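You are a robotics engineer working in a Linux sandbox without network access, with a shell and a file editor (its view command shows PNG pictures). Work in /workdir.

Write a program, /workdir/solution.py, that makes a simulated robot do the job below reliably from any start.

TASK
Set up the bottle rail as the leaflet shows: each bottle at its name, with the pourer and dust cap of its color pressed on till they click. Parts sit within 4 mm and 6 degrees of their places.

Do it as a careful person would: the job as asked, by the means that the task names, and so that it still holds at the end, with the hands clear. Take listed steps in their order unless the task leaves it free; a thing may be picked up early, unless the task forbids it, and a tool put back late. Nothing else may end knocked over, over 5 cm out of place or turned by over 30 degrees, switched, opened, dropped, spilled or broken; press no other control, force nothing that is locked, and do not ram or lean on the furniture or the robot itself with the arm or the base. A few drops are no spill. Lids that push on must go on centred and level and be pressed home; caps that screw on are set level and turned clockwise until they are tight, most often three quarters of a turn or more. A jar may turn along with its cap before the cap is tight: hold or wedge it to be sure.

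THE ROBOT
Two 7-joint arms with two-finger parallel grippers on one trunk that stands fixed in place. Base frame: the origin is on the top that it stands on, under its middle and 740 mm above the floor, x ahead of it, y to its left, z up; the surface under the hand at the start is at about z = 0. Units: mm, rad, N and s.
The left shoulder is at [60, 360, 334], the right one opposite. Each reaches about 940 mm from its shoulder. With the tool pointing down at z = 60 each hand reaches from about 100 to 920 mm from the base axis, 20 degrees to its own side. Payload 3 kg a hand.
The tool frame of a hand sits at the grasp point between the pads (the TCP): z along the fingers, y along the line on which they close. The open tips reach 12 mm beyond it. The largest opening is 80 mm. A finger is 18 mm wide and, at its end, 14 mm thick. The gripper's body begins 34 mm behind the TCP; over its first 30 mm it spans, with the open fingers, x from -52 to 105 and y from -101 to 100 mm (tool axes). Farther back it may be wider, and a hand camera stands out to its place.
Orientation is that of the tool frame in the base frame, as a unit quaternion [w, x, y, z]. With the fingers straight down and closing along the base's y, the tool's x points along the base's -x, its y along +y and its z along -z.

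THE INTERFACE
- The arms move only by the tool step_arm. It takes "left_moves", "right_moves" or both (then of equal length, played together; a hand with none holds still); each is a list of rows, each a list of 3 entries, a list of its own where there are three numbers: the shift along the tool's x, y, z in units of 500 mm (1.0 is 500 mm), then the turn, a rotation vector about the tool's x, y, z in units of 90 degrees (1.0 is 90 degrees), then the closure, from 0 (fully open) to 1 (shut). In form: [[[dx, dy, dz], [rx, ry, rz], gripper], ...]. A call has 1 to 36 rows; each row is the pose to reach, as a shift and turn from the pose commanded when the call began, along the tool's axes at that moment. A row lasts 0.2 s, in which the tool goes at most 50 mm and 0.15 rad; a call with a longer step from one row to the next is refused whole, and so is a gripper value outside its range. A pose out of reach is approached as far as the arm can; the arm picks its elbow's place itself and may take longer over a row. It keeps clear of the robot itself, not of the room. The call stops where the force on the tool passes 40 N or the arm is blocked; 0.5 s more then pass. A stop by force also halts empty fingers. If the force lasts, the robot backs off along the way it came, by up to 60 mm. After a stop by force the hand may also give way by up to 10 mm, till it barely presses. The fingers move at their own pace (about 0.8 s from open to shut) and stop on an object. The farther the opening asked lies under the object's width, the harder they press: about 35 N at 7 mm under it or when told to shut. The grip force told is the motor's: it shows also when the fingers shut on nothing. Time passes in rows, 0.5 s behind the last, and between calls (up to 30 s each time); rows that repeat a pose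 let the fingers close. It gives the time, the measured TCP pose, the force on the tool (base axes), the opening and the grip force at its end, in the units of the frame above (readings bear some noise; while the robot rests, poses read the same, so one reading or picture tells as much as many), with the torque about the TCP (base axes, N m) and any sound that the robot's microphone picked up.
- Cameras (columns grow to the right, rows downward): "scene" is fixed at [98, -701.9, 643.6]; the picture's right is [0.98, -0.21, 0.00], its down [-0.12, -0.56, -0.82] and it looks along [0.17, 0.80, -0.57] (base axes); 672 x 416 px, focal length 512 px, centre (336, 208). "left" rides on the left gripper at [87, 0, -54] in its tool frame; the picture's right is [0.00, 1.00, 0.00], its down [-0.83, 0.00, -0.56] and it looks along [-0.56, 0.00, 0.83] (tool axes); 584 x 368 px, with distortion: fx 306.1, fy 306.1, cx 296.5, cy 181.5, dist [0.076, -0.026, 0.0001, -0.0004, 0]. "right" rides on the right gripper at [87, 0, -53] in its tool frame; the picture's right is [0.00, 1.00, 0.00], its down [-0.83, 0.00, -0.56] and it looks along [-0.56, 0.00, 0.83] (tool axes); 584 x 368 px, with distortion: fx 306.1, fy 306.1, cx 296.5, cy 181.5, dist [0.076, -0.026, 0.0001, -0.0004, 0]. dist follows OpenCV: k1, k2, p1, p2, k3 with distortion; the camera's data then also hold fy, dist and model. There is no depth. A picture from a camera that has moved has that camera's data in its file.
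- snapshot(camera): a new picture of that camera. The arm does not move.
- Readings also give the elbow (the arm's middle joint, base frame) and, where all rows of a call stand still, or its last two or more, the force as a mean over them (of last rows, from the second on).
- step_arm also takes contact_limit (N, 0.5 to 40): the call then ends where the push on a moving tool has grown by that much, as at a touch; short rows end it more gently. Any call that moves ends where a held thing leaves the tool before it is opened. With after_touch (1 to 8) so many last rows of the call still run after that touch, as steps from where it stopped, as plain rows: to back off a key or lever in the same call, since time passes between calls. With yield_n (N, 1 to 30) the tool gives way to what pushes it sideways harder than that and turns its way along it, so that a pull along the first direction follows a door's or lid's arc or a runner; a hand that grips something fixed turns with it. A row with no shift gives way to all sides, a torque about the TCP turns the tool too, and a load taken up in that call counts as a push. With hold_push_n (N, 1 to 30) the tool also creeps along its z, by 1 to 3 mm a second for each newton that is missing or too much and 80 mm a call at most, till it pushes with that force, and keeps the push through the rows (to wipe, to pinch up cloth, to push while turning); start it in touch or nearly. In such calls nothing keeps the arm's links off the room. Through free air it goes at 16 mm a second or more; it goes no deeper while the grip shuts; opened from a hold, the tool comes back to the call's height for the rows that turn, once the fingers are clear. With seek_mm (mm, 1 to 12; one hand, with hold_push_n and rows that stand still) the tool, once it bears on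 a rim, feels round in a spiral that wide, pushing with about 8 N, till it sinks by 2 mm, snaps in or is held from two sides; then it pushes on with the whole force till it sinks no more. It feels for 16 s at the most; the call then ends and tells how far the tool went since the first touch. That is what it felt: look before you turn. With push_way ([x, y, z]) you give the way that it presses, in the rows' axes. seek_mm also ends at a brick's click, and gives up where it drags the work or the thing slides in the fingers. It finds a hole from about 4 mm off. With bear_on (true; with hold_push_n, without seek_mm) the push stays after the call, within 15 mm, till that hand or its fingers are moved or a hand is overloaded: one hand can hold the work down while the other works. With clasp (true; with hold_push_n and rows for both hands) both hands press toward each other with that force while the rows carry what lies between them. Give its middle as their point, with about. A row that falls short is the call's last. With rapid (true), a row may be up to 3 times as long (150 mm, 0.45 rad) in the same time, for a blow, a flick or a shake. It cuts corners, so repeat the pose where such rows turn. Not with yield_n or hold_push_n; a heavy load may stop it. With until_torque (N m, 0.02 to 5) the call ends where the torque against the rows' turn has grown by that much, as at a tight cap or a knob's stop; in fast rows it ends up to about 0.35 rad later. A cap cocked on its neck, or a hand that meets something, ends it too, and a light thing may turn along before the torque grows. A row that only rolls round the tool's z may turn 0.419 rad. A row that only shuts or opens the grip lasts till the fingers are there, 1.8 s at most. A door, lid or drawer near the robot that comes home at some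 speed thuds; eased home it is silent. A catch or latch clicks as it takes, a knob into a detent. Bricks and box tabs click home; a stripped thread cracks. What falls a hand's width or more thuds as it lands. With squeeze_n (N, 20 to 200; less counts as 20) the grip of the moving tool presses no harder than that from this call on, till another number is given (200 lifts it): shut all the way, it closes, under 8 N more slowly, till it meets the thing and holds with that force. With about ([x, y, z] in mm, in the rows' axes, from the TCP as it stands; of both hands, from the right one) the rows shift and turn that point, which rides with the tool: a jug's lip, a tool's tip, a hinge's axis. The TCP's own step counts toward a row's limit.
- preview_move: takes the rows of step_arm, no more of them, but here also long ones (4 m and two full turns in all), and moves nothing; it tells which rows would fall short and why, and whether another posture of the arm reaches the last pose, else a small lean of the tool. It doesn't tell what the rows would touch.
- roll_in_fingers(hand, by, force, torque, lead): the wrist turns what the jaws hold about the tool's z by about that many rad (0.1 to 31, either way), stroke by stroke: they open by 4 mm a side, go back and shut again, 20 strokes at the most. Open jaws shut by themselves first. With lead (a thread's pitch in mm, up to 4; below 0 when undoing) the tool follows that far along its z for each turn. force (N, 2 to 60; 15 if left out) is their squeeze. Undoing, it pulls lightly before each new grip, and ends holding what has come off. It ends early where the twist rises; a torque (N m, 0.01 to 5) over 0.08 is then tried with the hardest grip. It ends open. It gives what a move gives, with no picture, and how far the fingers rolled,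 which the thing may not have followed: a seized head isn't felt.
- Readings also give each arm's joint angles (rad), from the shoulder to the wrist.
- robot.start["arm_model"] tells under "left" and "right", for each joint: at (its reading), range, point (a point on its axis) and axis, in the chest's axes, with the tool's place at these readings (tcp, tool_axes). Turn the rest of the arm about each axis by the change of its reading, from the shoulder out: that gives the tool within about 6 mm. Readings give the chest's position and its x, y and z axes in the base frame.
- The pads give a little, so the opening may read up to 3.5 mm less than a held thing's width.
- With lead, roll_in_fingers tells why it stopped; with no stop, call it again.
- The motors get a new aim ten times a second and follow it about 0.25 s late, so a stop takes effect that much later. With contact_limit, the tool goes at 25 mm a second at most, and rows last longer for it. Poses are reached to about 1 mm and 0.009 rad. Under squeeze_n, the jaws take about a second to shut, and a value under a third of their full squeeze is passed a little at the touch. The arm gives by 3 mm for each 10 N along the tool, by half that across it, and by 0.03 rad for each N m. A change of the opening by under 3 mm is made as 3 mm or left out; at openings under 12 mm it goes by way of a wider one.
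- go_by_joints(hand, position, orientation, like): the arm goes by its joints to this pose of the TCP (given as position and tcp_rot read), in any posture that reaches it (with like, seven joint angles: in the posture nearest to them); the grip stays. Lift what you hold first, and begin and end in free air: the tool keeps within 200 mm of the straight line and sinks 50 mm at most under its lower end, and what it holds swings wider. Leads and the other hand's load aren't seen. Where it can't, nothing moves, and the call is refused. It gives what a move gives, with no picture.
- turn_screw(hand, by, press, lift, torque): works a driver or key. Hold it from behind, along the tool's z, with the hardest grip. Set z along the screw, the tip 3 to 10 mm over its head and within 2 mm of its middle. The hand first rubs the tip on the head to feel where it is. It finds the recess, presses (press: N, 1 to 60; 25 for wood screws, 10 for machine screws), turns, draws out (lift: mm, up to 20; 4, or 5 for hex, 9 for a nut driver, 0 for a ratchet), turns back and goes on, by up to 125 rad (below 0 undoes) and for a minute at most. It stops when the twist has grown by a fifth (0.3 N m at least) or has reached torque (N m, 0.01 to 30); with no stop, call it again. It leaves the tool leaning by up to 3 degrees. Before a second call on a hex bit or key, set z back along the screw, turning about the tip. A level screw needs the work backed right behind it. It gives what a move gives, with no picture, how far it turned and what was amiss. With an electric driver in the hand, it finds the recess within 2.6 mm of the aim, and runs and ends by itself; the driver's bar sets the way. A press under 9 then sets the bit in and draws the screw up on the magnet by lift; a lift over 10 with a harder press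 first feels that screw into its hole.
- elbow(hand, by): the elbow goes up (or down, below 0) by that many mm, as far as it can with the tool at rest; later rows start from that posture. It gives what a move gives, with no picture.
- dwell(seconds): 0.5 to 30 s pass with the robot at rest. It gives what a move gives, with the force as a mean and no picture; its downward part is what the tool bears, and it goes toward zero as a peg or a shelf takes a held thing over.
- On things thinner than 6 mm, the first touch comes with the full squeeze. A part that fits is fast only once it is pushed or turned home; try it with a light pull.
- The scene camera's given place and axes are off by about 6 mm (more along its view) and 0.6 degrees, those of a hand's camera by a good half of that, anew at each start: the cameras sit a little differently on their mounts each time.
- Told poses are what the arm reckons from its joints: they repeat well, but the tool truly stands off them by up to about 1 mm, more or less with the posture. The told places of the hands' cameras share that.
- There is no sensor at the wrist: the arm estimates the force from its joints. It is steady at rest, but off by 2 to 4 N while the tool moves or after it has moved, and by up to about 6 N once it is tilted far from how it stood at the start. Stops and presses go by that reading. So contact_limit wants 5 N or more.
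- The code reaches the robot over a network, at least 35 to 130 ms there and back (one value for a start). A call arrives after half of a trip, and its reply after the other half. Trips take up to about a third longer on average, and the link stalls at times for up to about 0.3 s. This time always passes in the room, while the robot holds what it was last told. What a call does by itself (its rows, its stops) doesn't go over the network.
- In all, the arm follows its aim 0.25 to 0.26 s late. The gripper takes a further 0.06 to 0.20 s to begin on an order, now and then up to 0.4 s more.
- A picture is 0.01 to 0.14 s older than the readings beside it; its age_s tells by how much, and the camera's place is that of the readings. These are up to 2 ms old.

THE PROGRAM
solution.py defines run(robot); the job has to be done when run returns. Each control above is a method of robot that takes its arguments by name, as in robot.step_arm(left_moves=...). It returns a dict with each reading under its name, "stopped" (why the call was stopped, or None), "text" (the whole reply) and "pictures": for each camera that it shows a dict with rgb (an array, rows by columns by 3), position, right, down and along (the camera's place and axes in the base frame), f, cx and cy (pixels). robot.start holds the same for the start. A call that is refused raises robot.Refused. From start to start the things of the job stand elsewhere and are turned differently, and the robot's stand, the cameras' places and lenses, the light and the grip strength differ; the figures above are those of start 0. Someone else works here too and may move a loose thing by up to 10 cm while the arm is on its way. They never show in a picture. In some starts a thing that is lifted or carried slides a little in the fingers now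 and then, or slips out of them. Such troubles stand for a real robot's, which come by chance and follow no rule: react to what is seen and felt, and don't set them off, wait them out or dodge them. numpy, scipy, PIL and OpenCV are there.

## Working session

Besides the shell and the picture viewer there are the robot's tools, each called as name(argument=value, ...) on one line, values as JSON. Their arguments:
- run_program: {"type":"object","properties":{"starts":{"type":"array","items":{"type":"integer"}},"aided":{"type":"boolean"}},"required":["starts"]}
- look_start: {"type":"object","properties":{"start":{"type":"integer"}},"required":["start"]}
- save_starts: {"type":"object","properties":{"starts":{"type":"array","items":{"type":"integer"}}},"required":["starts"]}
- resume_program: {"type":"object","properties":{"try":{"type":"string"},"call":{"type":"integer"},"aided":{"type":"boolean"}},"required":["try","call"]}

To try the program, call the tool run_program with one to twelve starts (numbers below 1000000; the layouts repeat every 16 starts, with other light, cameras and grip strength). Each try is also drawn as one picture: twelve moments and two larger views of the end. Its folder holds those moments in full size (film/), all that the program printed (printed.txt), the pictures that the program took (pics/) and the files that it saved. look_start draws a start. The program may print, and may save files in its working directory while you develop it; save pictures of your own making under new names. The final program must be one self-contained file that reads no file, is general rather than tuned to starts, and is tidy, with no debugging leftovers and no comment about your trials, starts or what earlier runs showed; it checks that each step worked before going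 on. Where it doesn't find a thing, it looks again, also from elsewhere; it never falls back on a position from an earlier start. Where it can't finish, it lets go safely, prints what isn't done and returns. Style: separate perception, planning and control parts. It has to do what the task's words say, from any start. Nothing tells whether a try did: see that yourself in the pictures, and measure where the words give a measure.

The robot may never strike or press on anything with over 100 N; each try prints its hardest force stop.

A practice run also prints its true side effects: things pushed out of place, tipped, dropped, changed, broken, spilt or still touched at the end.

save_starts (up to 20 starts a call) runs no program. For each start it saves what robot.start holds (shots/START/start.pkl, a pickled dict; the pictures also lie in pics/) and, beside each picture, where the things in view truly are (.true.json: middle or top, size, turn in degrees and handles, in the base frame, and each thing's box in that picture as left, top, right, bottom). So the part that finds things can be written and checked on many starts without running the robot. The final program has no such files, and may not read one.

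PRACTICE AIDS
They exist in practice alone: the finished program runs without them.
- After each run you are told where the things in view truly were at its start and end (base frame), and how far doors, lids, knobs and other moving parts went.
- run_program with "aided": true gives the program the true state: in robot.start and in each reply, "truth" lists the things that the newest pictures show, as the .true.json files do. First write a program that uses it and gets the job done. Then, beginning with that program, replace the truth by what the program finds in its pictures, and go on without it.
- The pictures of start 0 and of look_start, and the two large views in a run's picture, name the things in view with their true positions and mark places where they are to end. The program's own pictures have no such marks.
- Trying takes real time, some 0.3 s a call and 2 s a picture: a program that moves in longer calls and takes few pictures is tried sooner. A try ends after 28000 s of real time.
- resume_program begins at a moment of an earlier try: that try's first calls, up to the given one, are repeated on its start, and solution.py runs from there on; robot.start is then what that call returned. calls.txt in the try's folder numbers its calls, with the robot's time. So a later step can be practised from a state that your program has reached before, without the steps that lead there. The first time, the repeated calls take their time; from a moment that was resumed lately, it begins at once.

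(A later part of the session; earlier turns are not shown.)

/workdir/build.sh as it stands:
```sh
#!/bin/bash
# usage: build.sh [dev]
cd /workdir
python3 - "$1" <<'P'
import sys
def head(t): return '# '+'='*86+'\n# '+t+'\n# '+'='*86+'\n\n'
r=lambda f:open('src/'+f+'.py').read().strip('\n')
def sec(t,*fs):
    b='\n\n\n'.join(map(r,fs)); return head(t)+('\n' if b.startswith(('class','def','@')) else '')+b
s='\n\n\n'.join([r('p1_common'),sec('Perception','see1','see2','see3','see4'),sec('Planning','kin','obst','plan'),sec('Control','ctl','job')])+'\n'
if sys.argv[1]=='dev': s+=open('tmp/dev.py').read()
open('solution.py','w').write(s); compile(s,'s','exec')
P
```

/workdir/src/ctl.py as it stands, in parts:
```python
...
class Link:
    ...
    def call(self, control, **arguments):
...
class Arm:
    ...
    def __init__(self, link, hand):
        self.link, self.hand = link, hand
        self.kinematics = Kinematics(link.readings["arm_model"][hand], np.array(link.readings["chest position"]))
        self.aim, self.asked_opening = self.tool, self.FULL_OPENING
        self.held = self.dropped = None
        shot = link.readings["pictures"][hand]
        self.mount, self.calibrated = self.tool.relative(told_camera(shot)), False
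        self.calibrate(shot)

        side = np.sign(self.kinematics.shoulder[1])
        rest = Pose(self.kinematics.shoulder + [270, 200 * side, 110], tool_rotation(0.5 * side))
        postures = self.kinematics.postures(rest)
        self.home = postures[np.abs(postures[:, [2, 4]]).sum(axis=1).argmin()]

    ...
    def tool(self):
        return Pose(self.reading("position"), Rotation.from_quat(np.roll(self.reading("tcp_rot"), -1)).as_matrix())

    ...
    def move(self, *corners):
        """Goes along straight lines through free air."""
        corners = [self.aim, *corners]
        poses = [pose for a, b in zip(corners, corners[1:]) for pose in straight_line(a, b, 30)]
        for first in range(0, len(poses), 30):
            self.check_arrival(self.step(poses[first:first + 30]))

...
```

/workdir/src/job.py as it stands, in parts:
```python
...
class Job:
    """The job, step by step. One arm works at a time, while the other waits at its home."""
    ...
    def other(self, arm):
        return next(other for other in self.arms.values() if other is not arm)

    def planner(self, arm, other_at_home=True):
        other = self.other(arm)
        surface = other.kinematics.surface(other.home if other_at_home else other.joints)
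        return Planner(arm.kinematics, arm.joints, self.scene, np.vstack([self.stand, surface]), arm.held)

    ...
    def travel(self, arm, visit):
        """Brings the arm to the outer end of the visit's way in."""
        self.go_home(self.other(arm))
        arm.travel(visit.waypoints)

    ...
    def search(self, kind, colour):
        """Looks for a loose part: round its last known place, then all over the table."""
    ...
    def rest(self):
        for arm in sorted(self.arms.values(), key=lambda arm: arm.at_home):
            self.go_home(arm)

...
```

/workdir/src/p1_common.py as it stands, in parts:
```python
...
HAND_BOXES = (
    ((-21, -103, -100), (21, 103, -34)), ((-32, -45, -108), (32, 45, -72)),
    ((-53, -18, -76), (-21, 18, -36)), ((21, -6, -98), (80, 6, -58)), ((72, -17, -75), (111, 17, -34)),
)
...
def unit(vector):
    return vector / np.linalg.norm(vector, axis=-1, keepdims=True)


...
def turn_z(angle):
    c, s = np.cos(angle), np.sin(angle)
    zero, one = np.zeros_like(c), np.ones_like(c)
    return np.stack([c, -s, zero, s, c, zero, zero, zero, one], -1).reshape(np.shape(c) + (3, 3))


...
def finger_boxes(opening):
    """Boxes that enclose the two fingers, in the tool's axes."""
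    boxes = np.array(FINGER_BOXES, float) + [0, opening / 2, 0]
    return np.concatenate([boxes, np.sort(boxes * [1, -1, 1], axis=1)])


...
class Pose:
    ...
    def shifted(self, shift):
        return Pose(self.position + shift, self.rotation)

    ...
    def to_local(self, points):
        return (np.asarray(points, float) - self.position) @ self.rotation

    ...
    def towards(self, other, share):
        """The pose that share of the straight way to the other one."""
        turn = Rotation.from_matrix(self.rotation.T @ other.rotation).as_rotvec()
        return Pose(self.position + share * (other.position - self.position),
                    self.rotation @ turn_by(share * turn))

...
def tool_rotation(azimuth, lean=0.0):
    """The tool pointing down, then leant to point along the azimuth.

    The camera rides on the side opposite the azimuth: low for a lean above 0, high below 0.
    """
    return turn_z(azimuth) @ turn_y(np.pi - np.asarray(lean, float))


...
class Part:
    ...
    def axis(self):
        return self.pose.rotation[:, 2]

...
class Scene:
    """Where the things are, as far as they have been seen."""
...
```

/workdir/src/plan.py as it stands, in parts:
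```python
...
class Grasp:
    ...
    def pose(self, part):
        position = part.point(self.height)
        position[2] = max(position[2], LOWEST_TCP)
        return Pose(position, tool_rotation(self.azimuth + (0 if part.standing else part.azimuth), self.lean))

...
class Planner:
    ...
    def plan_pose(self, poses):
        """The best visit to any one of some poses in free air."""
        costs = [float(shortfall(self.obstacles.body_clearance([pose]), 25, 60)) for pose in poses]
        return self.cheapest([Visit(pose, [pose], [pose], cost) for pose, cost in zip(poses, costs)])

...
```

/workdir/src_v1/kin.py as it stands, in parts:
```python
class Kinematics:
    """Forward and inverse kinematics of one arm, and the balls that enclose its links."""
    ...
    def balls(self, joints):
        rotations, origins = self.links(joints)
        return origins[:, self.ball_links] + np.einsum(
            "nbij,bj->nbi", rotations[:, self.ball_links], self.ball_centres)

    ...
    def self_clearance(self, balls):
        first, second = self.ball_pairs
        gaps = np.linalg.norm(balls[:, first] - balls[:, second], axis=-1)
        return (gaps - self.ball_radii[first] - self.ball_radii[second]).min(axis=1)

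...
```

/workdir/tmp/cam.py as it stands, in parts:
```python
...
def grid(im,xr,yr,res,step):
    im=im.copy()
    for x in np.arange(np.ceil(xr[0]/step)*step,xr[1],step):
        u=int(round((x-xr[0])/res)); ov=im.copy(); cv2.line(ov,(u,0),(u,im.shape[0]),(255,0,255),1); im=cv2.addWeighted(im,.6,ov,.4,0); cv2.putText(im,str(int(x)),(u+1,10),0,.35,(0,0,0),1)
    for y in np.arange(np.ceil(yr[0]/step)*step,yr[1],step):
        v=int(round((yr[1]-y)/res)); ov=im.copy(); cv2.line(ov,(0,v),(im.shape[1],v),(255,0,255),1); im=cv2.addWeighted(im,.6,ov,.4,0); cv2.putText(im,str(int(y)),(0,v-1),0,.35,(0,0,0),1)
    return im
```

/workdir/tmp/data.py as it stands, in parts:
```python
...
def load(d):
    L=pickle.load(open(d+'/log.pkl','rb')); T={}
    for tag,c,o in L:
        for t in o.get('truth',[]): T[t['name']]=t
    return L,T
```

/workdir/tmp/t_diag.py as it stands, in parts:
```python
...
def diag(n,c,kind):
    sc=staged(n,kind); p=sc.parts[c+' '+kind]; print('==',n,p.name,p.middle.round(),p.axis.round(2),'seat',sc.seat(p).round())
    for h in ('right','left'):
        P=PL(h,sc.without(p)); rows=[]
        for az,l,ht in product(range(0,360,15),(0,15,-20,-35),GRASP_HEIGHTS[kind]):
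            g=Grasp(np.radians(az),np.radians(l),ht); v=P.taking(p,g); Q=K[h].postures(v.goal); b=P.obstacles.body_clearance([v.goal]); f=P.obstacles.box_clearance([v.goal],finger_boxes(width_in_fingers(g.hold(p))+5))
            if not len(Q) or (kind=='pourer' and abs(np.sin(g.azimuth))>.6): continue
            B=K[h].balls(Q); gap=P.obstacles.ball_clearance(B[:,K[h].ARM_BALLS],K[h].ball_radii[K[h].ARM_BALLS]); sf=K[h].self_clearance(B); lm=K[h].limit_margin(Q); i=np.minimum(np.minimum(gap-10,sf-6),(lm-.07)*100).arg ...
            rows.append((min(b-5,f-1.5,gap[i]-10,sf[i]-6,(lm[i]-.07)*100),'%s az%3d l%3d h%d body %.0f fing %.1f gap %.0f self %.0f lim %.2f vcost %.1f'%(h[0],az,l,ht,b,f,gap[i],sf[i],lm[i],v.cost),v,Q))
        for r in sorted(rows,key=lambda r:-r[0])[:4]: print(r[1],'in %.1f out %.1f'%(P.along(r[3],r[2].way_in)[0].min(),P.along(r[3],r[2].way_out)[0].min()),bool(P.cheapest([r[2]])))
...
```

```bash
cd /workdir; sed -n 140,302p src/p1_common.py; sed -n 1,60p tmp/lib.py
```

```text
    def relative(self, other):
        """The other pose in this one's axes."""
        return Pose(self.to_local(other.position), self.rotation.T @ other.rotation)

    def towards(self, other, share):
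        """The pose that share of the straight way to the other one."""
        turn = Rotation.from_matrix(self.rotation.T @ other.rotation).as_rotvec()
        return Pose(self.position + share * (other.position - self.position),
                    self.rotation @ turn_by(share * turn))

    def gap(self, other):
        """Distance and angle to the other pose."""
        return (float(np.linalg.norm(other.position - self.position)),
                float(Rotation.from_matrix(self.rotation.T @ other.rotation).magnitude()))


ORIGIN = Pose(np.zeros(3), np.eye(3))


def tool_rotation(azimuth, lean=0.0):
    """The tool pointing down, then leant to point along the azimuth.

    The camera rides on the side opposite the azimuth: low for a lean above 0, high below 0.
    """
    return turn_z(azimuth) @ turn_y(np.pi - np.asarray(lean, float))


@dataclass(frozen=True)
class Shape:
    """A turned part, along its axis from the end that is lowest in the finished rail.

    bands   convex pieces: what shows them, and their profile as (height, radius) pairs
    middle  the height of the middle of its coloured piece
    rests   the ways it stands or lies: the axis' elevation, and how high the middle then is
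    patch   the least and the most area that its colour covers in a view
    seat    the height in the part below it at which it sits, and how deep it goes on or in
    """
    bands: tuple
    middle: float
    rests: tuple
    patch: tuple
    seat: tuple

    @property
    def length(self):
        return self.bands[-1][1][-1][0]

    @cached_property
    def rings(self):
        """For each band, points on the rings of its profile."""
        return [np.concatenate([circle(height * UP, radius, 40) for height, radius in profile])
                for _, profile in self.bands]

    def radius_at(self, height):
        return np.max([np.interp(height, *np.transpose(profile), left=0, right=0)
                       for _, profile in self.bands], axis=0)


STANDING = np.pi / 2
SHAPES = {
    "bottle": Shape(
        bands=((None, ((0, 26), (108, 26), (127, 14))), (None, ((127, 14), (155, 14)))),
        middle=72.0, rests=((STANDING, 72.0),), patch=(150, 5000), seat=(8.0, 42.0)),
    "pourer": Shape(
        bands=(("dark", ((0, 6.5), (3.6, 7.3), (21, 7.6))),
               *(("dark", ((rib - 1.6, 7.3), (rib - 0.3, 9.4), (rib + 0.3, 9.4), (rib + 1.6, 7.3)))
                 for rib in (5.2, 10.3, 15.4)),
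               ("colour", ((21, 14.8), (33.5, 14.8), (36.5, 6))),
               (None, ((36.5, 4.4), (69.5, 3.1)))),
        middle=28.0, rests=((STANDING, 35.0), (0.37, 16.5), (-0.03, 14.8), (-0.33, 16.3)),
        patch=(200, 1300), seat=(134.0, 21.0)),
    "cap": Shape(
        bands=(("colour", ((0, 9.2), (3.2, 9.2))),
               ("colour", ((3.2, 8.1), (27, 6.9), (30, 5.8), (31.5, 3.6)))),
        middle=15.5, rests=((STANDING, 15.5), (-0.07, 8.0)), patch=(120, 900), seat=(42.0, 27.5)),
}
BELOW = {"pourer": "bottle", "cap": "pourer"}


@dataclass(frozen=True)
class Part:
    """A bottle, pourer or cap. Its pose has z along its axis; score tells how well it was seen."""
    kind: str
    colour: str
    pose: Pose
    score: float = 0.0

    @property
    def name(self):
        return f"{self.colour} {self.kind}"

    @property
    def shape(self):
        return SHAPES[self.kind]

    @property
    def axis(self):
        return self.pose.rotation[:, 2]

    @property
    def middle(self):
        return self.point(self.shape.middle)

    @property
    def azimuth(self):
        return float(np.arctan2(self.axis[1], self.axis[0]))

    @property
    def standing(self):
        return self.axis[2] > 0.9

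    def point(self, height):
        return self.pose.position + height * self.axis

    def at(self, pose):
        return replace(self, pose=pose)

    def surface(self):
        heights = np.linspace(0, self.shape.length, 24)
        rings = [circle(height * UP, radius, int(6 + radius / 2))
                 for height, radius in zip(heights, self.shape.radius_at(heights))]
        return self.pose.to_base(np.concatenate(rings))


def resting(kind, colour, middle, azimuth, elevation):
    rotation = turn_z(azimuth) @ turn_y(STANDING - elevation)
    return Part(kind, colour, Pose(middle - SHAPES[kind].middle * rotation[:, 2], rotation))


@dataclass
class Scene:
    """Where the things are, as far as they have been seen."""
    rail: Pose = None
    plates: list = None
    block: Pose = None
    leaflet: Pose = None
    parts: dict = field(default_factory=dict)

    def with_part(self, part):
        return replace(self, parts={**self.parts, part.name: part})

    def without(self, part):
        return replace(self, parts={name: other for name, other in self.parts.items() if name != part.name})

    def seat(self, part):
        """Where the part's lower end belongs."""
        height = part.shape.seat[0]
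        if part.kind == "bottle":
            return self.rail.to_base([WELL_OFFSETS[self.plates.index(part.colour)], 0.0, height])
        return self.parts[f"{part.colour} {BELOW[part.kind]}"].point(height)

    def surface(self):
        """Points all over the things."""
        points = [part.surface() for part in self.parts.values()]
        if self.rail:
            points.append(self.rail.to_base(box_surface(RAIL_SIZE, 10)))
        if self.block:
            points.append(self.block.to_base(box_surface(BLOCK_SIZE, 7)))
        if self.leaflet:
            sheets = lattice(np.linspace(-0.5, 0.5, 31), np.linspace(-0.5, 0.5, 45), [0.0])
            sheets[:, 2] = 1 - 2 * np.abs(sheets[:, 1])
            points.append(self.leaflet.to_base(sheets * LEAFLET_SIZE))
        return points
import sys,os; sys.path.insert(0,'/workdir/tmp')
from data import *; from base import q2R
from mont import mont
for f in ('p1_common.py','see1.py','see2.py','see3.py','see4.py','kin.py','obst.py','plan.py','ctl.py','job.py'):
    if os.path.exists('/workdir/src/'+f): exec(compile(open('/workdir/src/'+f).read(),'/workdir/src/'+f,'exec'))
np.set_printoptions(suppress=True,linewidth=200)
def told(p): 
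    R=np.array([p['right'],p['down'],p['along']]).T; u,_,v=np.linalg.svd(R); return Pose(np.array(p['position'],float),u@v)
def tcp(o,h): return Pose(np.array(o[h+'_position']),q2R(o[h+'_tcp_rot']))
def calibrated(L,start=None,verbose=False):
    """list of pictures with .tag .hand .truth"""
    o0=start or L[-1][2]; out=[]; M={}
    for h in ('left','right'):
        p=o0['pictures'][h]; t=tcp(o0,h).relative(told(p)); m,s=calibrate_mount(Picture(p,t,ORIGIN,o0[h+'_gripper_width'])); M[h]=(t,m)
        if verbose: print(h,np.round(m.position,1),round(s,2),end=' ')
    for tag,h,o in L:
        if h not in M: continue
        t,m=M[h]; p=o['pictures'][h]; tool=tcp(o,h); pic=Picture(p,tool.carry(m),tool,o.get(h+'_gripper_width',80)); pic.tag,pic.hand,pic.truth=tag,h,{x['name']:x for x in o.get('truth',[])}; out.append(pic)
    return out
def draw(pic,pose,edges,z=4,box=None,im=None):
    if im is None: im=cv2.resize(np.clip(pic.rgb,0,255).astype(np.uint8)[...,::-1],None,fx=z,fy=z,interpolation=cv2.INTER_CUBIC)
    for e in edges:
        for u in pic.project(pose.to_base(e.points)): cv2.circle(im,tuple(np.round((u+.5)*z-.5).astype(int).tolist()),1,(255,0,255),-1)
    return im if box is None else im[max(0,box[1])*z:box[3]*z,max(0,box[0])*z:box[2]*z]
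def ortho(pic,o,ex,ey,xr,yr,res,step=5):
    from cam import grid
    X,Y=np.meshgrid(np.arange(xr[0],xr[1],res),np.arange(yr[1],yr[0],-res)); uv=pic.project(np.array(o)+X[...,None]*ex+Y[...,None]*ey).astype(np.float32)
    return grid(cv2.remap(np.clip(pic.rgb,0,255).astype(np.uint8)[...,::-1],uv[...,0],uv[...,1],cv2.INTER_CUBIC),xr,yr,res,step)
BN={'blue':'light rum','yellow':'gold rum','red':'dark rum','green':'lime juice'}
def tname(kind,c): return 'small %s bottle'%BN[c] if kind=='bottle' else c+(' pourer' if kind=='pourer' else ' dust cap')
def perr(p,t):
    c=p.point(p.shape.length/2); yaw=np.degrees(np.arctan2(p.axis[1],p.axis[0])); tilt=np.degrees(np.arccos(p.axis[2]))
    return c-t['centre'],tilt-t['tilt'],((yaw-t['yaw']+180)%360-180 if p.kind=='cap' and t['tilt']>45 else 0)
def looks(run):
    out={}
    for e in pickle.load(open('/workdir/runs/%s/looks.pkl'%run,'rb')):
        p=Picture(dict(rgb=e['rgb'],f=e['focal'][0],fy=e['focal'][1],cx=e['centre'][0],cy=e['centre'][1],dist=e['dist']),Pose(*e['camera']),Pose(*e['tool']),e['opening'])
        P=lambda a:a and Part(a[0],a[1],Pose(*a[2]),a[3])
        p.n,p.hand,p.by,p.truth,p.held,p.seated,p.run=e['n'],e['hand'],e['by'],e['truth'],P(e['held']),e['seated'],run
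        p.scene=Scene(plates=e['plates'],parts={P(a).name:P(a) for a in e['parts']},**{k:v and Pose(*v) for k,v in e['fix'].items()}); out[p.n]=p
    return out
def snapto(part,pic):
    """the part moved to its true centre"""
    t=pic.truth[tname(part.kind,part.colour)]; return part.at(part.pose.shifted(np.array(t['centre'])-part.point(part.shape.length/2)))
def overlay(pic,parts,z=2,pads=True):
    im=draw(pic,ORIGIN,[],z)
    if pads: im=draw(pic,pic.tool,pad_outline(pic.opening),z,im=im)
    for p in parts: im=draw(pic,p.pose,part_outline(p,pic),z,im=im)
    cv2.putText(im,'%s %s'%(pic.run[:3],pic.n),(5,25),0,.8,(255,255,255),2); return im
```

View /workdir/runs/015_start5/film/11_622s.png

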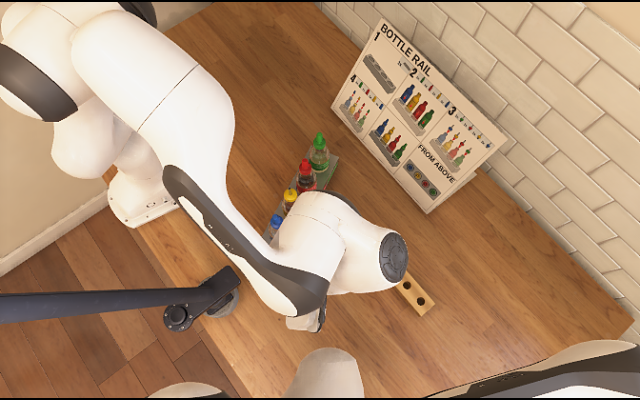

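```bash
cd /workdir; cat > solution.py <<'E'
import numpy as np
def run(robot):
    r=robot.start; print(r['left_position'], r['left_joint angles'])
    from scipy.spatial.transform import Rotation as Ro
    R=Ro.from_quat(np.roll(r['left_tcp_rot'],-1)).as_matrix()
    def rows(ds): return [[(R.T@np.array(d)/500).tolist(),[0,0,0],0.856] for d in ds]
    o=robot.preview_move(left_moves=rows([[0,0,-z] for z in range(20,280,20)])); print({k:v for k,v in o.items() if k!='pictures'})
    o=robot.step_arm(left_moves=rows([[0,0,-z] for z in range(20,280,20)])); print(o['text'])
E
```

```text
(no output)
```

resume_program(try="015_start5", call=410)

```text
start 5: the program ran to its end; ended at 614 s after 2 calls; force stops 0; side effects: sr cap yellow is still touched; picture: runs/016_start5/film.png
truly, at the start (base frame, mm): bottle rail middle [315.0, 67.0, 25.0], turned 26.0 degrees; small light rum bottle middle [207.0, 328.0, 78.0], turned 69.0 degrees; small gold rum bottle middle [396.0, 226.0, 78.0], turned -23.0 degrees; small dark rum bottle middle [343.0, 378.0, 78.0], turned 157.0 degrees; small lime juice bottle middle [440.0, 315.0, 78.0], turned 166.0 degrees; blue pourer middle [334.0, -305.0, 19.0], turned 79.0 degrees; blue dust cap middle [254.0, -375.0, 8.0], turned -35.0 degrees; yellow pourer middle [354.0, -86.0, 19.0], turned 72.0 degrees; yellow dust cap middle [163.0, -110.0, 8.0], turned 167.0 degrees; red pourer middle [473.0, -318.0, 19.0], turned -72.0 degrees; red dust cap middle [261.0, -99.0, 8.0], turned 114.0 degrees; green pourer middle [385.0, -225.0, 42.0], turned -90.0 degrees; green dust cap middle [224.0, -299.0, 8.0], turned -33.0 degrees; leaflet middle [661.0, 37.0, 133.0], turned -91.0 degrees; drying block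 middle [385.0, -250.0, 14.0], turned -90.0 degrees
truly, at the end (base frame, mm): bottle rail middle [315.0, 67.0, 25.0], turned 26.0 degrees; small light rum bottle middle [217.0, 18.0, 86.0], turned 121.0 degrees; small gold rum bottle middle [280.0, 51.0, 86.0], turned -13.0 degrees; small dark rum bottle middle [349.0, 82.0, 86.0], turned -174.0 degrees; small lime juice bottle middle [417.0, 113.0, 86.0], turned 166.0 degrees; blue pourer middle [217.0, 18.0, 177.0], turned -80.0 degrees; blue dust cap middle [217.0, 18.0, 199.0], turned -92.0 degrees; yellow pourer middle [280.0, 51.0, 177.0], turned -80.0 degrees; red pourer middle [349.0, 82.0, 177.0], turned -50.0 degrees; red dust cap middle [349.0, 82.0, 199.0], turned -39.0 degrees; green pourer middle [417.0, 113.0, 177.0], turned -71.0 degrees; green dust cap middle [417.0, 113.0, 199.0], turned -42.0 degrees; drying block middle [385.0, -250.0, 14.0], turned -90.0 degrees
[161.7, -107.8, 310.9] [1.166, 0.148, 0.079, 1.911, 0.257, 1.634, 0.424]
{'stopped': None, 'text': 'left hand would fall short: row 2, 3, 4, 5, 6, 7, 8, 9, 10, 11, 12, 13 (row 2: the arm would meet the other arm; short by 5.0 mm and 0.0 rad; another posture of the arm reaches the last pose)', 'left hand would fall short': 'row 2, 3, 4, 5, 6, 7, 8, 9, 10, 11, 12, 13 (row 2: the arm would meet the other arm; short by 5.0 mm and 0.0 rad; another posture of the arm reaches the last pose)'}
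time_s: 613.7
left_position: [162.1, -108.6, 275.6]
left_tcp_rot: [-0.281, 0.354, 0.885, 0.113]
left_contact_force: [0.2, -0.7, 1.2]
left_wrist_torque: [-0.01, -0.13, -0.09]
left_gripper_width: 12.0
left_grasp_force: 1.8
left_joint angles: [1.161, 0.188, 0.086, 1.953, 0.257, 1.56, 0.412]
left_elbow: [109.1, 229.1, 629.0]
left hand out of reach, approached as far as the arm can: row 2 (row 2: the arm would meet the other arm; short by 5.0 mm and 0.0 rad)
right_position: [329.8, -560.4, 443.8]
right_tcp_rot: [-0.001, 0.248, 0.969, -0.001]
right_contact_force: [-1.6, 1.4, -2.8]
right_wrist_torque: [-0.16, -0.21, 0.09]
right_gripper_width: 35.8
right_grasp_force: 0.2
right_joint angles: [-0.621, -0.712, -0.012, 2.433, -0.01, 1.421, -0.127]
right_elbow: [-58.0, -276.7, 627.1]
left joints allow a turn about the tool's z of: [4.014, 0.0]
chest position: [-0.2, -0.1, 334.1]
chest axes: [[1.0, 0.0, 0.0], [0.0, 1.0, 0.0], [0.0, 0.0, 1.0]]
```

```bash
cd /workdir; cat > tmp/t_self.py <<'E'
from lib import *
import pickle
s=pickle.load(open('/workdir/shots/5/start.pkl','rb'))
K={h:Kinematics(s['arm_model'][h],np.array(s['chest position'])) for h in ('left','right')}
def rep(h,q,qo):
    k=K[h]; o=K['right' if h=='left' else 'left']; b=k.balls(np.array(q))[0]; bo=o.balls(np.array(qo))[0]
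    m=np.hypot(b[:,0],b[:,1])-k.ball_radii; i=m.argmin()
    d=np.linalg.norm(b[:,None]-bo,axis=-1)-k.ball_radii[:,None]-o.ball_radii; j=np.unravel_index(d.argmin(),d.shape)
    f=np.hypot(*(b-o.shoulder)[:,:2].T)-k.ball_radii; l=f.argmin()
    print(h,k.pose(np.array(q)).position.round(),'mast axis gap %.0f ball %d link %d at %s'%(m[i],i,k.ball_links[i],b[i].round()),'| other %.0f %s'%(d.min(),[int(x) for x in j]),'| foot axis %.0f ball %d at %s'%(f[l],l,b[l].round()),'self %.0f'%k.self_clearance(b[None])[0])
qr=[-0.621, -0.712, -0.012, 2.433, -0.01, 1.421, -0.127]; ql=[0.621, -0.712, 0.012, 2.433, 0.01, 1.421, 0.127]
rep('left',[1.161,0.188,0.086,1.953,0.257,1.56,0.412],qr)
rep('left',[1.03,0.19,0.22,1.96,0.24,1.55,0.43],qr)
print('refused')
rep('left',[1.2475748033638296, 0.42326650877033656, 0.18448103069819505, 2.147377157000296, -1.055277232632958, 0.8108045324326183, -0.856953969108182],qr)
rep('right',[-0.19710107060122706, -0.23431494879327927, 1.139268443884185, 2.933442965276414, -1.819229201793127, -0.17471166496129553, -1.1234909963264865],ql)
rep('left',[0.32481223905806367, 0.8671457863641989, 1.328493869256197, 2.1239499881103816, -1.0948828648570894, 1.571027210850697, -0.12992100342761043],qr)
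rep('left',[0.2584061195290318, 0.7895728931820994, 1.2792469346280986, 2.126474994055191, -1.0359414324285448, 1.2725136054253485, -0.08346050171380522],qr)
rep('left',[0.2252030597645159, 0.7507864465910496, 1.2546234673140493, 2.1277374970275957, -1.0064707162142723, 1.1232568027126741, -0.060230250856902603],qr)
print('ok')
rep('left',[1.23,0.35,0.05,2.15,-1.01,0.72,-0.85],qr)
rep('left',[0.192,0.712,1.23,2.129,-0.977,0.974,-0.037],qr)
rep('right',[-0.346,-0.208,0.958,2.887,-1.819,-0.194,-0.969],ql)
rep('left',[0.7,0.76,0.56,2.01,-0.13,1.03,0.58],qr)
rep('left',[0.62,0.44,0.67,1.79,0.04,1.53,0.54],qr)
rep('left',[1.16,0.15,0.09,1.91,0.25,1.64,0.43],qr)
E
cd tmp; python3 t_self.py
```

```text
left [ 162. -108.  276.] mast axis gap 102 ball 12 link 4 at [147.  -6. 590.] | other 27 [26, 0] | foot axis 149 ball 26 at [ 134. -191.  328.] self 132
left [ 163. -107.  275.] mast axis gap 107 ball 12 link 4 at [152.  -3. 589.] | other 29 [26, 0] | foot axis 151 ball 26 at [ 136. -190.  327.] self 133
refused
left [ 206. -182.  111.] mast axis gap 42 ball 14 link 4 at [ 79. -34. 323.] | other 19 [18, 0] | foot axis 100 ball 22 at [ 133. -238.  217.] self 169
right [165. -97. 107.] mast axis gap 76 ball 27 link 6 at [ 98. -54. 168.] | other 240 [11, 26] | foot axis 379 ball 27 at [ 98. -54. 168.] self 52
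left [ 147. -112.  148.] mast axis gap 41 ball 15 link 4 at [ 57. -74. 365.] | other 7 [18, 0] | foot axis 111 ball 18 at [  60. -199.  362.] self 141
left [ 164. -148.  148.] mast axis gap 69 ball 15 link 4 at [ 96. -74. 365.] | other 13 [18, 0] | foot axis 122 ball 18 at [ 113. -197.  385.] self 162
left [ 176. -166.  155.] mast axis gap 84 ball 15 link 4 at [115. -72. 365.] | other 25 [19, 0] | foot axis 137 ball 18 at [ 140. -191.  398.] self 172
ok
left [ 282. -179.  150.] mast axis gap 91 ball 13 link 4 at [130.  -2. 397.] | other 29 [18, 0] | foot axis 150 ball 18 at [ 141. -178.  353.] self 172
left [ 192. -185.  165.] mast axis gap 100 ball 15 link 4 at [135. -70. 366.] | other 40 [19, 0] | foot axis 152 ball 30 at [ 170. -220.  215.] self 180
right [ 257. -117.  128.] mast axis gap 185 ball 22 link 6 at [208. -91. 258.] | other 225 [18, 26] | foot axis 409 ball 27 at [217. -56. 198.] self 69
left [ 164. -108.   15.] mast axis gap 131 ball 29 link 6 at [132. -79. 113.] | other 89 [15, 0] | foot axis 151 ball 26 at [ 137. -190.   67.] self 172
left [ 199. -148.  246.] mast axis gap 170 ball 13 link 4 at [192. -85. 538.] | other 18 [26, 0] | foot axis 136 ball 26 at [ 171. -229.  299.] self 136
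left [ 160. -107.  311.] mast axis gap 97 ball 12 link 4 at [142.   2. 614.] | other 31 [26, 0] | foot axis 149 ball 26 at [ 131. -189.  363.] self 125
```

View /workdir/start0/pics/000_scene.png

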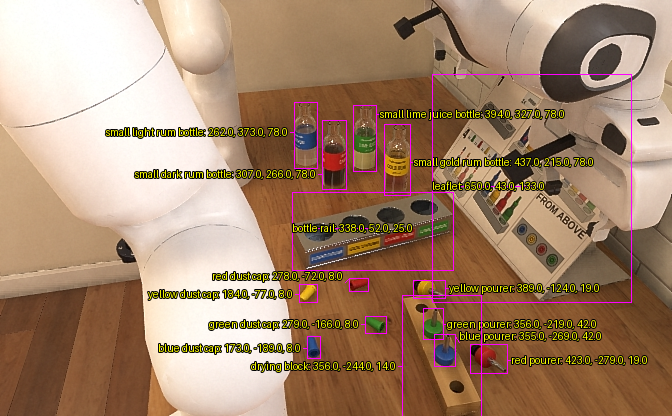

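```bash
cd /workdir; ./build.sh; cat >> solution.py <<'E'


import pickle, re
def run(robot):
    job=Job(robot); A=job.arms; rng=np.random.default_rng(int(robot.start['left_position'][0]*10)); out=[]
    job.scene=Scene(rail=Pose(np.array([900.,0,0]),np.eye(3)),leaflet=Pose(np.array([660.,40,0]),turn_z(np.pi/2)))
    for a in A.values(): a.move(a.aim.shifted([-30.0,0,max(420-a.aim.position[2],0)]))
    job.rest()
    def probe(a,target,starts,tag):
        o=job.other(a)
        for _ in range(30):
            p=starts(); pose=Pose(p,tool_rotation(rng.uniform(0,6.28),np.radians(rng.uniform(-40,45))))
            v=job.planner(a,False).plan_pose([pose])
            if v and v.cost<2.5: break
        else: return
        try: a.travel(v.waypoints,0)
        except Mishap as m:
            out.append(dict(tag='gj',hand=a.hand,q=v.waypoints[-1],qo=o.joints,why=str(m))); return
        d=unit((target()-p)*[1,1,0]); start=a.aim
        rows=[[(start.rotation.T@d*s/500).tolist(),[0,0,0],0] for s in np.arange(10,361,10)]
        r=job.link.call('step_arm',**{a.hand+'_moves':rows}); a.aim=a.tool
        m=re.search(r'out of reach.*',r['text'])
        out.append(dict(tag=tag,hand=a.hand,q=a.joints,qo=o.joints,why=(m.group(0) if m else '')+str(r['stopped'] or ''),q0=v.waypoints[-1],tcp=a.tool.position))
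        pickle.dump(out,open('probes.pkl','wb'))
        try: a.move(a.aim.towards(start,.6))
        except Mishap: pass
    L,R=A['left'],A['right']; U=rng.uniform
    for i in range(40): probe(L,lambda:np.array([60,-360,0])+rng.normal(0,50,3),lambda:np.array([U(280,380),U(-250,-80),U(110,330)]),'other')
    for i in range(15): probe(L,lambda:rng.normal(0,40,3)+[0,-40,0],lambda:np.array([U(260,330),U(-180,-20),U(110,330)]),'mast')
    job.rest()
    for i in range(25): probe(R,lambda:rng.normal(0,40,3)+[0,-20,0],lambda:np.array([U(260,330),U(-130,0),U(110,300)]),'mast')
    for i in range(25): probe(R,lambda:np.array([60,-360,0])+rng.normal(0,70,3),lambda:np.array([U(330,420),U(-380,-80),U(110,250)]),'self')
E
```

```text
(no output)
```

run_program(starts=[5,0,3])

```text
start 5: the program ran to its end; ended at 1028 s after 344 calls; force stops 0; side effects: none; picture: runs/017_start5/film.png
truly, at the start (base frame, mm): bottle rail middle [315.0, 67.0, 25.0], turned 26.0 degrees; small light rum bottle middle [207.0, 328.0, 78.0], turned 69.0 degrees; small gold rum bottle middle [396.0, 226.0, 78.0], turned -23.0 degrees; small dark rum bottle middle [343.0, 378.0, 78.0], turned 157.0 degrees; small lime juice bottle middle [440.0, 315.0, 78.0], turned 166.0 degrees; blue pourer middle [334.0, -305.0, 19.0], turned 79.0 degrees; blue dust cap middle [254.0, -375.0, 8.0], turned -35.0 degrees; yellow pourer middle [354.0, -86.0, 19.0], turned 72.0 degrees; yellow dust cap middle [163.0, -110.0, 8.0], turned 167.0 degrees; red pourer middle [473.0, -318.0, 19.0], turned -72.0 degrees; red dust cap middle [261.0, -99.0, 8.0], turned 114.0 degrees; green pourer middle [385.0, -225.0, 42.0], turned -90.0 degrees; green dust cap middle [224.0,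 -299.0, 8.0], turned -33.0 degrees; leaflet middle [661.0, 37.0, 133.0], turned -91.0 degrees; drying block middle [385.0, -250.0, 14.0], turned -90.0 degrees
truly, at the end (base frame, mm): bottle rail middle [315.0, 72.0, 25.0], turned 24.0 degrees; small light rum bottle middle [207.0, 328.0, 78.0], turned 69.0 degrees; small gold rum bottle middle [396.0, 226.0, 78.0], turned -23.0 degrees; small dark rum bottle middle [343.0, 378.0, 78.0], turned 157.0 degrees; small lime juice bottle middle [440.0, 315.0, 78.0], turned 166.0 degrees; blue pourer middle [334.0, -305.0, 19.0], turned 79.0 degrees; blue dust cap middle [254.0, -375.0, 8.0], turned -35.0 degrees; yellow pourer middle [354.0, -86.0, 19.0], turned 72.0 degrees; yellow dust cap middle [163.0, -110.0, 8.0], turned 167.0 degrees; red dust cap middle [261.0, -99.0, 8.0], turned 114.0 degrees; green pourer middle [385.0, -225.0, 42.0], turned -90.0 degrees; green dust cap middle [224.0, -299.0, 8.0], turned -33.0 degrees; drying block middle [385.0, -250.0, 14.0], turned -90.0 degrees

start 0: the program ran to its end; ended at 1085 s after 344 calls; force stops 0; side effects: none; picture: runs/017_start0/film.png
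truly, at the start (base frame, mm): bottle rail middle [338.0, 52.0, 25.0], turned 9.0 degrees; small light rum bottle middle [262.0, 373.0, 78.0], turned -64.0 degrees; small gold rum bottle middle [437.0, 215.0, 78.0], turned 160.0 degrees; small dark rum bottle middle [307.0, 266.0, 78.0], turned 65.0 degrees; small lime juice bottle middle [394.0, 327.0, 78.0], turned 7.0 degrees; blue pourer middle [355.0, -269.0, 42.0], turned -92.0 degrees; blue dust cap middle [173.0, -189.0, 8.0], turned 90.0 degrees; yellow pourer middle [389.0, -124.0, 19.0], turned 55.0 degrees; yellow dust cap middle [184.0, -77.0, 8.0], turned -135.0 degrees; red pourer middle [423.0, -279.0, 19.0], turned 128.0 degrees; red dust cap middle [278.0, -72.0, 8.0], turned 14.0 degrees; green pourer middle [356.0, -219.0, 42.0], turned -92.0 degrees; green dust cap middle [279.0, -166.0, 8.0], turned 125.0 degrees; leaflet middle [650.0, 43.0, 133.0], turned -85.0 degrees; drying block middle [356.0, -244.0, 14.0], turned -92.0 degrees
truly, at the end (base frame, mm): bottle rail middle [338.0, 52.0, 25.0], turned 9.0 degrees; small gold rum bottle middle [437.0, 215.0, 78.0], turned 160.0 degrees; blue pourer middle [355.0, -269.0, 42.0], turned -92.0 degrees; blue dust cap middle [173.0, -189.0, 8.0], turned 90.0 degrees; yellow pourer middle [389.0, -124.0, 19.0], turned 55.0 degrees; red pourer middle [423.0, -279.0, 19.0], turned 128.0 degrees; red dust cap middle [278.0, -72.0, 8.0], turned 14.0 degrees; green pourer middle [356.0, -219.0, 42.0], turned -92.0 degrees; green dust cap middle [279.0, -166.0, 8.0], turned 125.0 degrees; drying block middle [356.0, -244.0, 14.0], turned -92.0 degrees; leaflet middle [650.0, 43.0, 133.0], turned -85.0 degrees

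start 3: the program ran to its end; ended at 1049 s after 344 calls; force stops 0; side effects: none; picture: runs/017_start3/film.png
truly, at the start (base frame, mm): bottle rail middle [334.0, 199.0, 25.0], turned -51.0 degrees; small light rum bottle middle [210.0, 485.0, 78.0], turned 52.0 degrees; small gold rum bottle middle [314.0, 492.0, 78.0], turned 158.0 degrees; small dark rum bottle middle [266.0, 395.0, 78.0], turned 155.0 degrees; small lime juice bottle middle [431.0, 504.0, 78.0], turned 161.0 degrees; blue pourer middle [418.0, -95.0, 42.0], turned -84.0 degrees; blue dust cap middle [303.0, -273.0, 8.0], turned 57.0 degrees; yellow pourer middle [408.0, 4.0, 42.0], turned -84.0 degrees; yellow dust cap middle [204.0, -143.0, 8.0], turned 144.0 degrees; red pourer middle [505.0, -119.0, 19.0], turned 68.0 degrees; red dust cap middle [332.0, -53.0, 8.0], turned -140.0 degrees; green pourer middle [413.0, -45.0, 42.0], turned -84.0 degrees; green dust cap middle [267.0, -74.0, 8.0], turned -157.0 degrees; leaflet middle [612.0, 176.0, 133.0], turned -99.0 degrees; drying block middle [416.0, -70.0, 14.0], turned -84.0 degrees
truly, at the end (base frame, mm): bottle rail middle [334.0, 199.0, 25.0], turned -51.0 degrees; small light rum bottle middle [210.0, 485.0, 78.0], turned 52.0 degrees; small gold rum bottle middle [314.0, 492.0, 78.0], turned 158.0 degrees; small dark rum bottle middle [266.0, 395.0, 78.0], turned 155.0 degrees; small lime juice bottle middle [431.0, 504.0, 78.0], turned 161.0 degrees; blue pourer middle [421.0, -93.0, 42.0], turned -89.0 degrees; blue dust cap middle [303.0, -273.0, 8.0], turned 57.0 degrees; yellow pourer middle [413.0, 6.0, 42.0], turned -86.0 degrees; yellow dust cap middle [204.0, -143.0, 8.0], turned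 144.0 degrees; green dust cap middle [267.0, -74.0, 8.0], turned -157.0 degrees; drying block middle [419.0, -68.0, 14.0], turned -84.0 degrees
```

```bash
cd /workdir/tmp; cat > t_self2.py <<'E'
from lib import *
import pickle,re,collections
D=[]
for st in (5,0,3):
    s=pickle.load(open('/workdir/shots/%d/start.pkl'%st,'rb'))
    K={h:Kinematics(s['arm_model'][h],np.array(s['chest position'])) for h in ('left','right')}
    for e in pickle.load(open('/workdir/runs/017_start%d/probes.pkl'%st,'rb')):
        e['k']=K[e['hand']]; e['o']=K['right' if e['hand']=='left' else 'left']; e['st']=st
        m=re.search(r'\(row \d+: ([^;]*)',e['why']); e['r']=m.group(1) if m else e['why'][:50]; D.append(e)
if __name__=='__main__':
  print(collections.Counter((e['tag'],e['hand'],e['r']) for e in D))
  for e in sorted(D,key=lambda e:e['r']):
    if 'other arm' not in e['r']: continue
    k,o=e['k'],e['o']; b=k.balls(e['q'])[0]; bo=o.balls(e['qo'])[0]
    m=np.hypot(b[:,0],b[:,1])-k.ball_radii; i=m.argmin()
    d=np.linalg.norm(b[:,None]-bo,axis=-1)-k.ball_radii[:,None]-o.ball_radii; j=np.unravel_index(d.argmin(),d.shape)
    e['line']='%s %d mast %.0f other %.0f %s %s'%(e['hand'][0],e['st'],m[i],d.min(),[int(x) for x in j],(b[j[0]]-o.shoulder).round()); e['d']=d.min()
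  for e in sorted([e for e in D if 'line' in e],key=lambda e:-e['d'])[::3]: print(e['line'])
E
python3 t_self2.py
```

```text
Counter({('other', 'left', 'the arm would meet the other arm'): 113, ('mast', 'right', "the arm would meet the robot's body"): 68, ('mast', 'left', "the arm would meet the robot's body"): 44, ('self', 'right', "the arm would meet the robot's body"): 35, ('self', 'right', 'joint 2, 4 at its end (1 is at the shoulder)'): 14, ('self', 'right', 'joint 4 at its end (1 is at the shoulder)'): 8, ('other', 'left', "the arm would meet the robot's body"): 5, ('self', 'right', 'joint 4, 7 at its end (1 is at the shoulder)'): 5, ('mast', 'right', 'joint 4 at its end (1 is at the shoulder)'): 4, ('gj', 'right', 'a move was refused: it found no way there; nothing'): 3, ('self', 'right', 'joint 4, 5 at its end (1 is at the shoulder)'): 2, ('gj', 'left', 'a move was refused: it found no way there; nothing'): 1, ('mast', 'left', 'the arm would meet the other arm'): 1, ('mast', 'right', 'joint 4, 7 at its end (1 is at the shoulder)'): 1, ('self', 'right', 'stopped in row 6 (right hand): the arm was blocked'): 1, ('other', 'left', 'the arm is stretched'): 1, ('mast', 'right', 'joint 2, 4 at its end (1 is at the shoulder)'): 1, ('self', 'right', 'joint 1, 4 at its end (1 is at the shoulder)'): 1, ('self', 'right', 'joint 2, 4, 7 at its end (1 is at the shoulder)'): 1, ('self', 'right', 'joint 3, 4 at its end (1 is at the shoulder)'): 1, ('self', 'right', ''): 1, ('self', 'right', 'joint 4, 5, 6 at its end (1 is at the shoulder)'): 1, ('self', 'right', 'stopped in row 3 (right hand): the arm was blocked'): 1})
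l 0 mast 0 other 40 [15, 0] [ 58. 195.  48.]
l 5 mast 113 other 33 [15, 0] [ 98. 183. -12.]
l 3 mast 109 other 30 [31, 0] [130. 123.   2.]
l 5 mast 79 other 28 [15, 0] [109. 172.  -6.]
l 5 mast 98 other 27 [26, 0] [115. 134.  47.]
l 0 mast 61 other 25 [18, 0] [104. 167.  25.]
l 0 mast 200 other 24 [27, 0] [128. 130.   6.]
l 5 mast 83 other 23 [29, 0] [112. 127.  -7.]
l 0 mast 93 other 22 [18, 0] [134. 122.  57.]
l 5 mast 102 other 21 [27, 0] [ 58. 137. -78.]
l 5 mast 79 other 20 [18, 0] [119. 151.  19.]
l 3 mast 199 other 20 [27, 0] [116. 119. -52.]
l 3 mast 91 other 20 [22, 0] [147. 104.  11.]
l 5 mast 177 other 19 [15, 0] [156. 106.  12.]
l 3 mast 106 other 18 [26, 0] [122. 122. -31.]
l 0 mast 189 other 17 [27, 0] [131.  99.  43.]
l 0 mast 131 other 17 [26, 0] [122. 126.  -2.]
l 5 mast 45 other 15 [22, 0] [123. 131.  11.]
l 3 mast 80 other 15 [30, 0] [134.  82.   6.]
l 5 mast 108 other 14 [29, 0] [103. 105. -48.]
l 3 mast 153 other 13 [27, 0] [144.  67.  21.]
l 3 mast 115 other 13 [27, 0] [132.  45.  55.]
l 5 mast 79 other 13 [27, 0] [130. 109. -10.]
l 5 mast 85 other 12 [30, 0] [119.  98. -27.]
l 3 mast 105 other 10 [27, 0] [113. 108. -49.]
l 3 mast 86 other 9 [21, 0] [117.  84. -71.]
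l 3 mast 205 other 8 [21, 0] [131.  92. -42.]
l 3 mast 71 other 7 [30, 0] [ 96. 118. -29.]
l 3 mast 180 other 6 [18, 0] [152.  72.   6.]
l 5 mast 97 other 6 [21, 0] [139.  88.   7.]
l 0 mast 200 other 5 [27, 2] [ 115.   -2. -108.]
l 3 mast 122 other 3 [21, 0] [ 92. 123. -54.]
l 5 mast 93 other 1 [26, 0] [131.  77.  -7.]
l 5 mast 126 other 0 [27, 0] [133.  60.  -8.]
l 0 mast 199 other -5 [27, 2] [  87.   38. -128.]
l 5 mast 66 other -8 [26, 2] [105. -17. -88.]
l 3 mast 76 other -9 [26, 0] [117.  43. -34.]
l 3 mast 212 other -16 [26, 2] [ 96.  -2. -99.]
```

```bash
cd /workdir/tmp; cat > t_self3.py <<'E'
from t_self2 import *
rows=[]
for e in D:
    if 'meet' not in e['r'] and e['tag']!='gj' and 'blocked' not in e['r']: continue
    k,o=e['k'],e['o']; b=k.balls(e['q'])[0]; bo=o.balls(e['qo'])[0]; pose=k.pose(e['q'])
    def gaps(cent,rad):
        a=(np.linalg.norm(b[k.ARM_BALLS][:,None]-cent,axis=-1)-k.ball_radii[k.ARM_BALLS][:,None]-rad); i=np.unravel_index(a.argmin(),a.shape)
        loc=pose.to_local(cent)[:,None]; bx=np.concatenate([np.array(HAND_BOXES,float),finger_boxes(80)])
        g=np.linalg.norm(np.maximum(np.maximum(bx[:,0]-loc,loc-bx[:,1]),0),axis=-1)-np.reshape(rad,(-1,1)); j=np.unravel_index(g.argmin(),g.shape)
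        return (a.min(),'a%d'%(i[0]+5),b[i[0]+5]) if a.min()<g.min() else (g.min(),'h%d'%j[1],cent[j[0]])
    mast=np.c_[np.zeros((160,2)),np.arange(160)*5.]
    G={'other':gaps(bo,o.ball_radii),'mast':gaps(mast,np.zeros(160)),'own':gaps(k.shoulder*[1,1,0]+np.c_[np.zeros((50,2)),np.arange(50)*5.],np.zeros(50))}
    rows.append((e['r'][-12:],e['tag'],e['hand'][0],G,k.self_clearance(b[None])[0],e))
def show(r): print(r[0],r[1],r[2],' '.join('%s %.0f %s %s'%(n,g[0],g[1],g[2].round()) for n,g in r[3].items() if g[0]<130),'self %.0f'%r[4])
A=[r for r in rows if 'other' in r[0]]; print('other',np.percentile([r[3]['other'][0] for r in A],[0,5,25,50,75,95,100]).round())
for n in sorted({r[3]['other'][1] for r in A}): print('  ',n,np.sort([r[3]['other'][0] for r in A if r[3]['other'][1]==n]).round())
B=[r for r in rows if 'body' in r[0] and r[3]['mast'][0]<r[3]['own'][0]+10]; print('mast',np.percentile([r[3]['mast'][0] for r in B],[0,5,25,50,75,95,100]).round())
for n in sorted({r[3]['mast'][1] for r in B}): print('  ',n,sorted([(int(r[3]['mast'][2][2]),int(r[3]['mast'][0])) for r in B if r[3]['mast'][1]==n]))
for r in rows:
    if 'body' in r[0] and r[3]['mast'][0]>=r[3]['own'][0]+10 or r[1]=='gj' or 'block' in r[0]: show(r)
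E
python3 t_self3.py
```

```text
other [-30.  -9.   6.  13.  20.  29.  40.]
   a15 [19. 23. 28. 28. 33. 33. 33. 40.]
   a18 [ 6. 14. 20. 22. 25.]
   a19 [23.]
   a20 [13.]
   a21 [-17. -14.  -6.   3.   3.   8.   8.   9.  15.  21.  21.  24.  28.]
   a22 [-9.  1.  5.  6.  6.  8. 13. 15. 17. 17. 19. 19. 20. 28. 29. 31.]
   h0 [-13. -11. -10.  -9.  -8.  -2.  -1.  -1.  -1.   4.   5.   5.   5.   6.   7.   8.   9.   9.  10.  10.  10.  11.  12.  14.  15.  15.  16.  17.  17.  18.  19.  19.  21.  22.  24.  24.  27.  27.  29.
  29.  29.]
   h2 [-0. 11. 12. 13. 18. 19. 20. 20. 24.]
   h4 [-30.  -7.  -6.  -0.   2.   2.   4.   8.   8.   9.  10.  10.  11.  13.  14.  15.  16.  20.  20.  22.]
mast [-48. -41. -25.  -9.   3.  85. 206.]
   a10 [(408, 40), (513, 71), (546, 98)]
   a12 [(448, 69)]
   a13 [(395, 145), (557, -6), (568, -1)]
   a14 [(398, -17), (474, -17), (503, -6), (511, -39), (511, -20)]
   a15 [(258, 91), (341, -32), (352, -24), (353, -21), (359, -9), (360, -17), (375, -33), (377, -10), (379, 6), (383, -32), (386, -41), (388, -37), (390, 1), (396, 8), (399, -18), (401, -26), (402, -15), (441, -47), (463, -15), (469, -40), (469, -38), (470, -30), (476, -18), (502, -35), (504, 0), (518, -17), (529, -8), (539, -28), (566, -27)]
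   a16 [(519, -41)]
   a17 [(321, -11), (479, -48), (497, -27), (510, -15)]
   a18 [(300, 107), (410, -30), (420, -38), (459, -33), (465, -34), (468, -22), (480, -30), (492, -30)]
   a19 [(339, -22), (429, -47), (439, -20)]
   a20 [(272, 2), (325, -20), (388, -5), (395, -7), (414, -47)]
   a21 [(271, -4), (276, -33), (280, -31), (332, -8), (344, -8), (350, 12), (364, 0), (365, -32), (371, -22), (386, -8), (398, -21), (410, -38), (411, -27)]
   a22 [(246, 0), (250, -4), (258, -7), (261, 0), (282, -22), (294, -17), (311, -11), (339, -33), (348, -33), (404, -18), (405, -4), (413, -22), (417, -14), (419, -6), (452, -21)]
   a7 [(392, -16), (451, 54), (454, 43), (461, 35), (468, 28), (469, 42), (482, 206)]
   a9 [(399, 44), (472, 55)]
   h0 [(160, 11), (165, 65), (175, 0), (180, 2), (190, 3), (205, 0), (205, 0), (225, 2), (235, 0), (250, 0), (270, 119), (280, 3), (295, 0), (305, 5)]
   h2 [(160, 125)]
   h3 [(225, 14), (255, 0)]
   h4 [(180, 3), (190, 0), (210, 7), (250, 0), (275, 50), (280, 0), (320, 5), (335, 0)]
   h7 [(225, 0), (280, 0)]
   h9 [(130, 14), (145, 12)]
ere; nothing gj l other 34 a15 [ 137. -199.  423.] mast 62 a10 [118.  23. 601.] self 147
robot's body self r own 65 h4 [  60. -360.  180.] self 21
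robot's body self r own 128 h4 [  60. -360.  245.] self 38
robot's body self r  self 52
 was blocked self r  self 19
robot's body self r own 114 a21 [ 193. -280.  217.] self 20
robot's body self r own 120 h4 [  60. -360.  215.] self -1
robot's body self r own 85 h4 [  60. -360.  245.] self 5
robot's body self r own 104 h4 [  60. -360.  245.] self -0
robot's body self r  self 55
robot's body self r  self 45
robot's body self r own 110 h4 [  60. -360.  245.] self 23
robot's body self r own 102 h0 [  60. -360.  205.] self 23
robot's body self r own 82 h4 [  60. -360.  245.] self -5
robot's body self r own 105 a18 [ 196. -339.  316.] self 10
robot's body self r own 109 h9 [  60. -360.  230.] self 13
robot's body self r own 106 a22 [ 208. -366.  248.] self 16
robot's body self r  self 57
robot's body self r  self 9
robot's body self r  self 51
ere; nothing gj r  self 90
robot's body self r  self 56
ere; nothing gj r  self 88
ere; nothing gj r  self 74
robot's body self r  self 19
robot's body self r  self 53
robot's body self r  self 51
 was blocked self r mast 56 a10 [  43. -106.  489.] self 84
robot's body self r  self 63
robot's body self r  self 52
```

```bash
cd /workdir/tmp; cat > t_self4.py <<'E'
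from t_self2 import *
print(D[0]['k'].limits.round(2).tolist())
import matplotlib; matplotlib.use('Agg'); import matplotlib.pyplot as plt
f,ax=plt.subplots(1,3,figsize=(18,7))
for e in D:
    k=e['k']; b=k.balls(e['q'])[0]
    if e['tag']=='mast' and 'body' in e['r']:
        for c,r in zip(b[5:],k.ball_radii[5:]):
            if abs(c[1])<130:
                ax[0].add_patch(plt.Circle(c[[0,2]],r*.7,alpha=.08)); 
            ax[1 if c[2]<330 else 2].add_patch(plt.Circle(c[:2],r*.7,alpha=.06))
    if (e['tag'] in('self','gj') and ('body' in e['r'] or 'block' in e['r'] or 'refus' in e['r'])) or (e['tag']!='self' and 'body' in e['r'] and np.hypot(b[:,0],b[:,1]).min()>110):
        i,j=k.ball_pairs; g=np.linalg.norm(b[i]-b[j],axis=-1)-k.ball_radii[i]-k.ball_radii[j]; n=g.argmin()
        if g[n]>25: print(e['tag'],e['hand'][0],e['r'][-10:],e['q'].round(2),k.pose(e['q']).position.round(),'self %.0f'%g[n],i[n],j[n])
ax[0].axis([-250,300,0,750]); ax[1].axis([-250,300,-400,400]); ax[2].axis([-250,300,-400,400])
for a in ax: a.grid(); a.set_aspect(1)
plt.tight_layout(); plt.savefig('self.png',dpi=70)
E
python3 t_self4.py
```

```text
[[-2.86, 2.86], [-1.73, 1.73], [-2.86, 2.86], [0.1, 3.04], [-2.86, 2.86], [-0.58, 3.12], [-3.65, 2.08]]Traceback (most recent call last):
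  File "/workdir/tmp/t_self4.py", line 3, in <module>
    import matplotlib; matplotlib.use('Agg'); import matplotlib.pyplot as plt
    ^^^^^^^^^^^^^^^^^
ModuleNotFoundError: No module named 'matplotlib'
```

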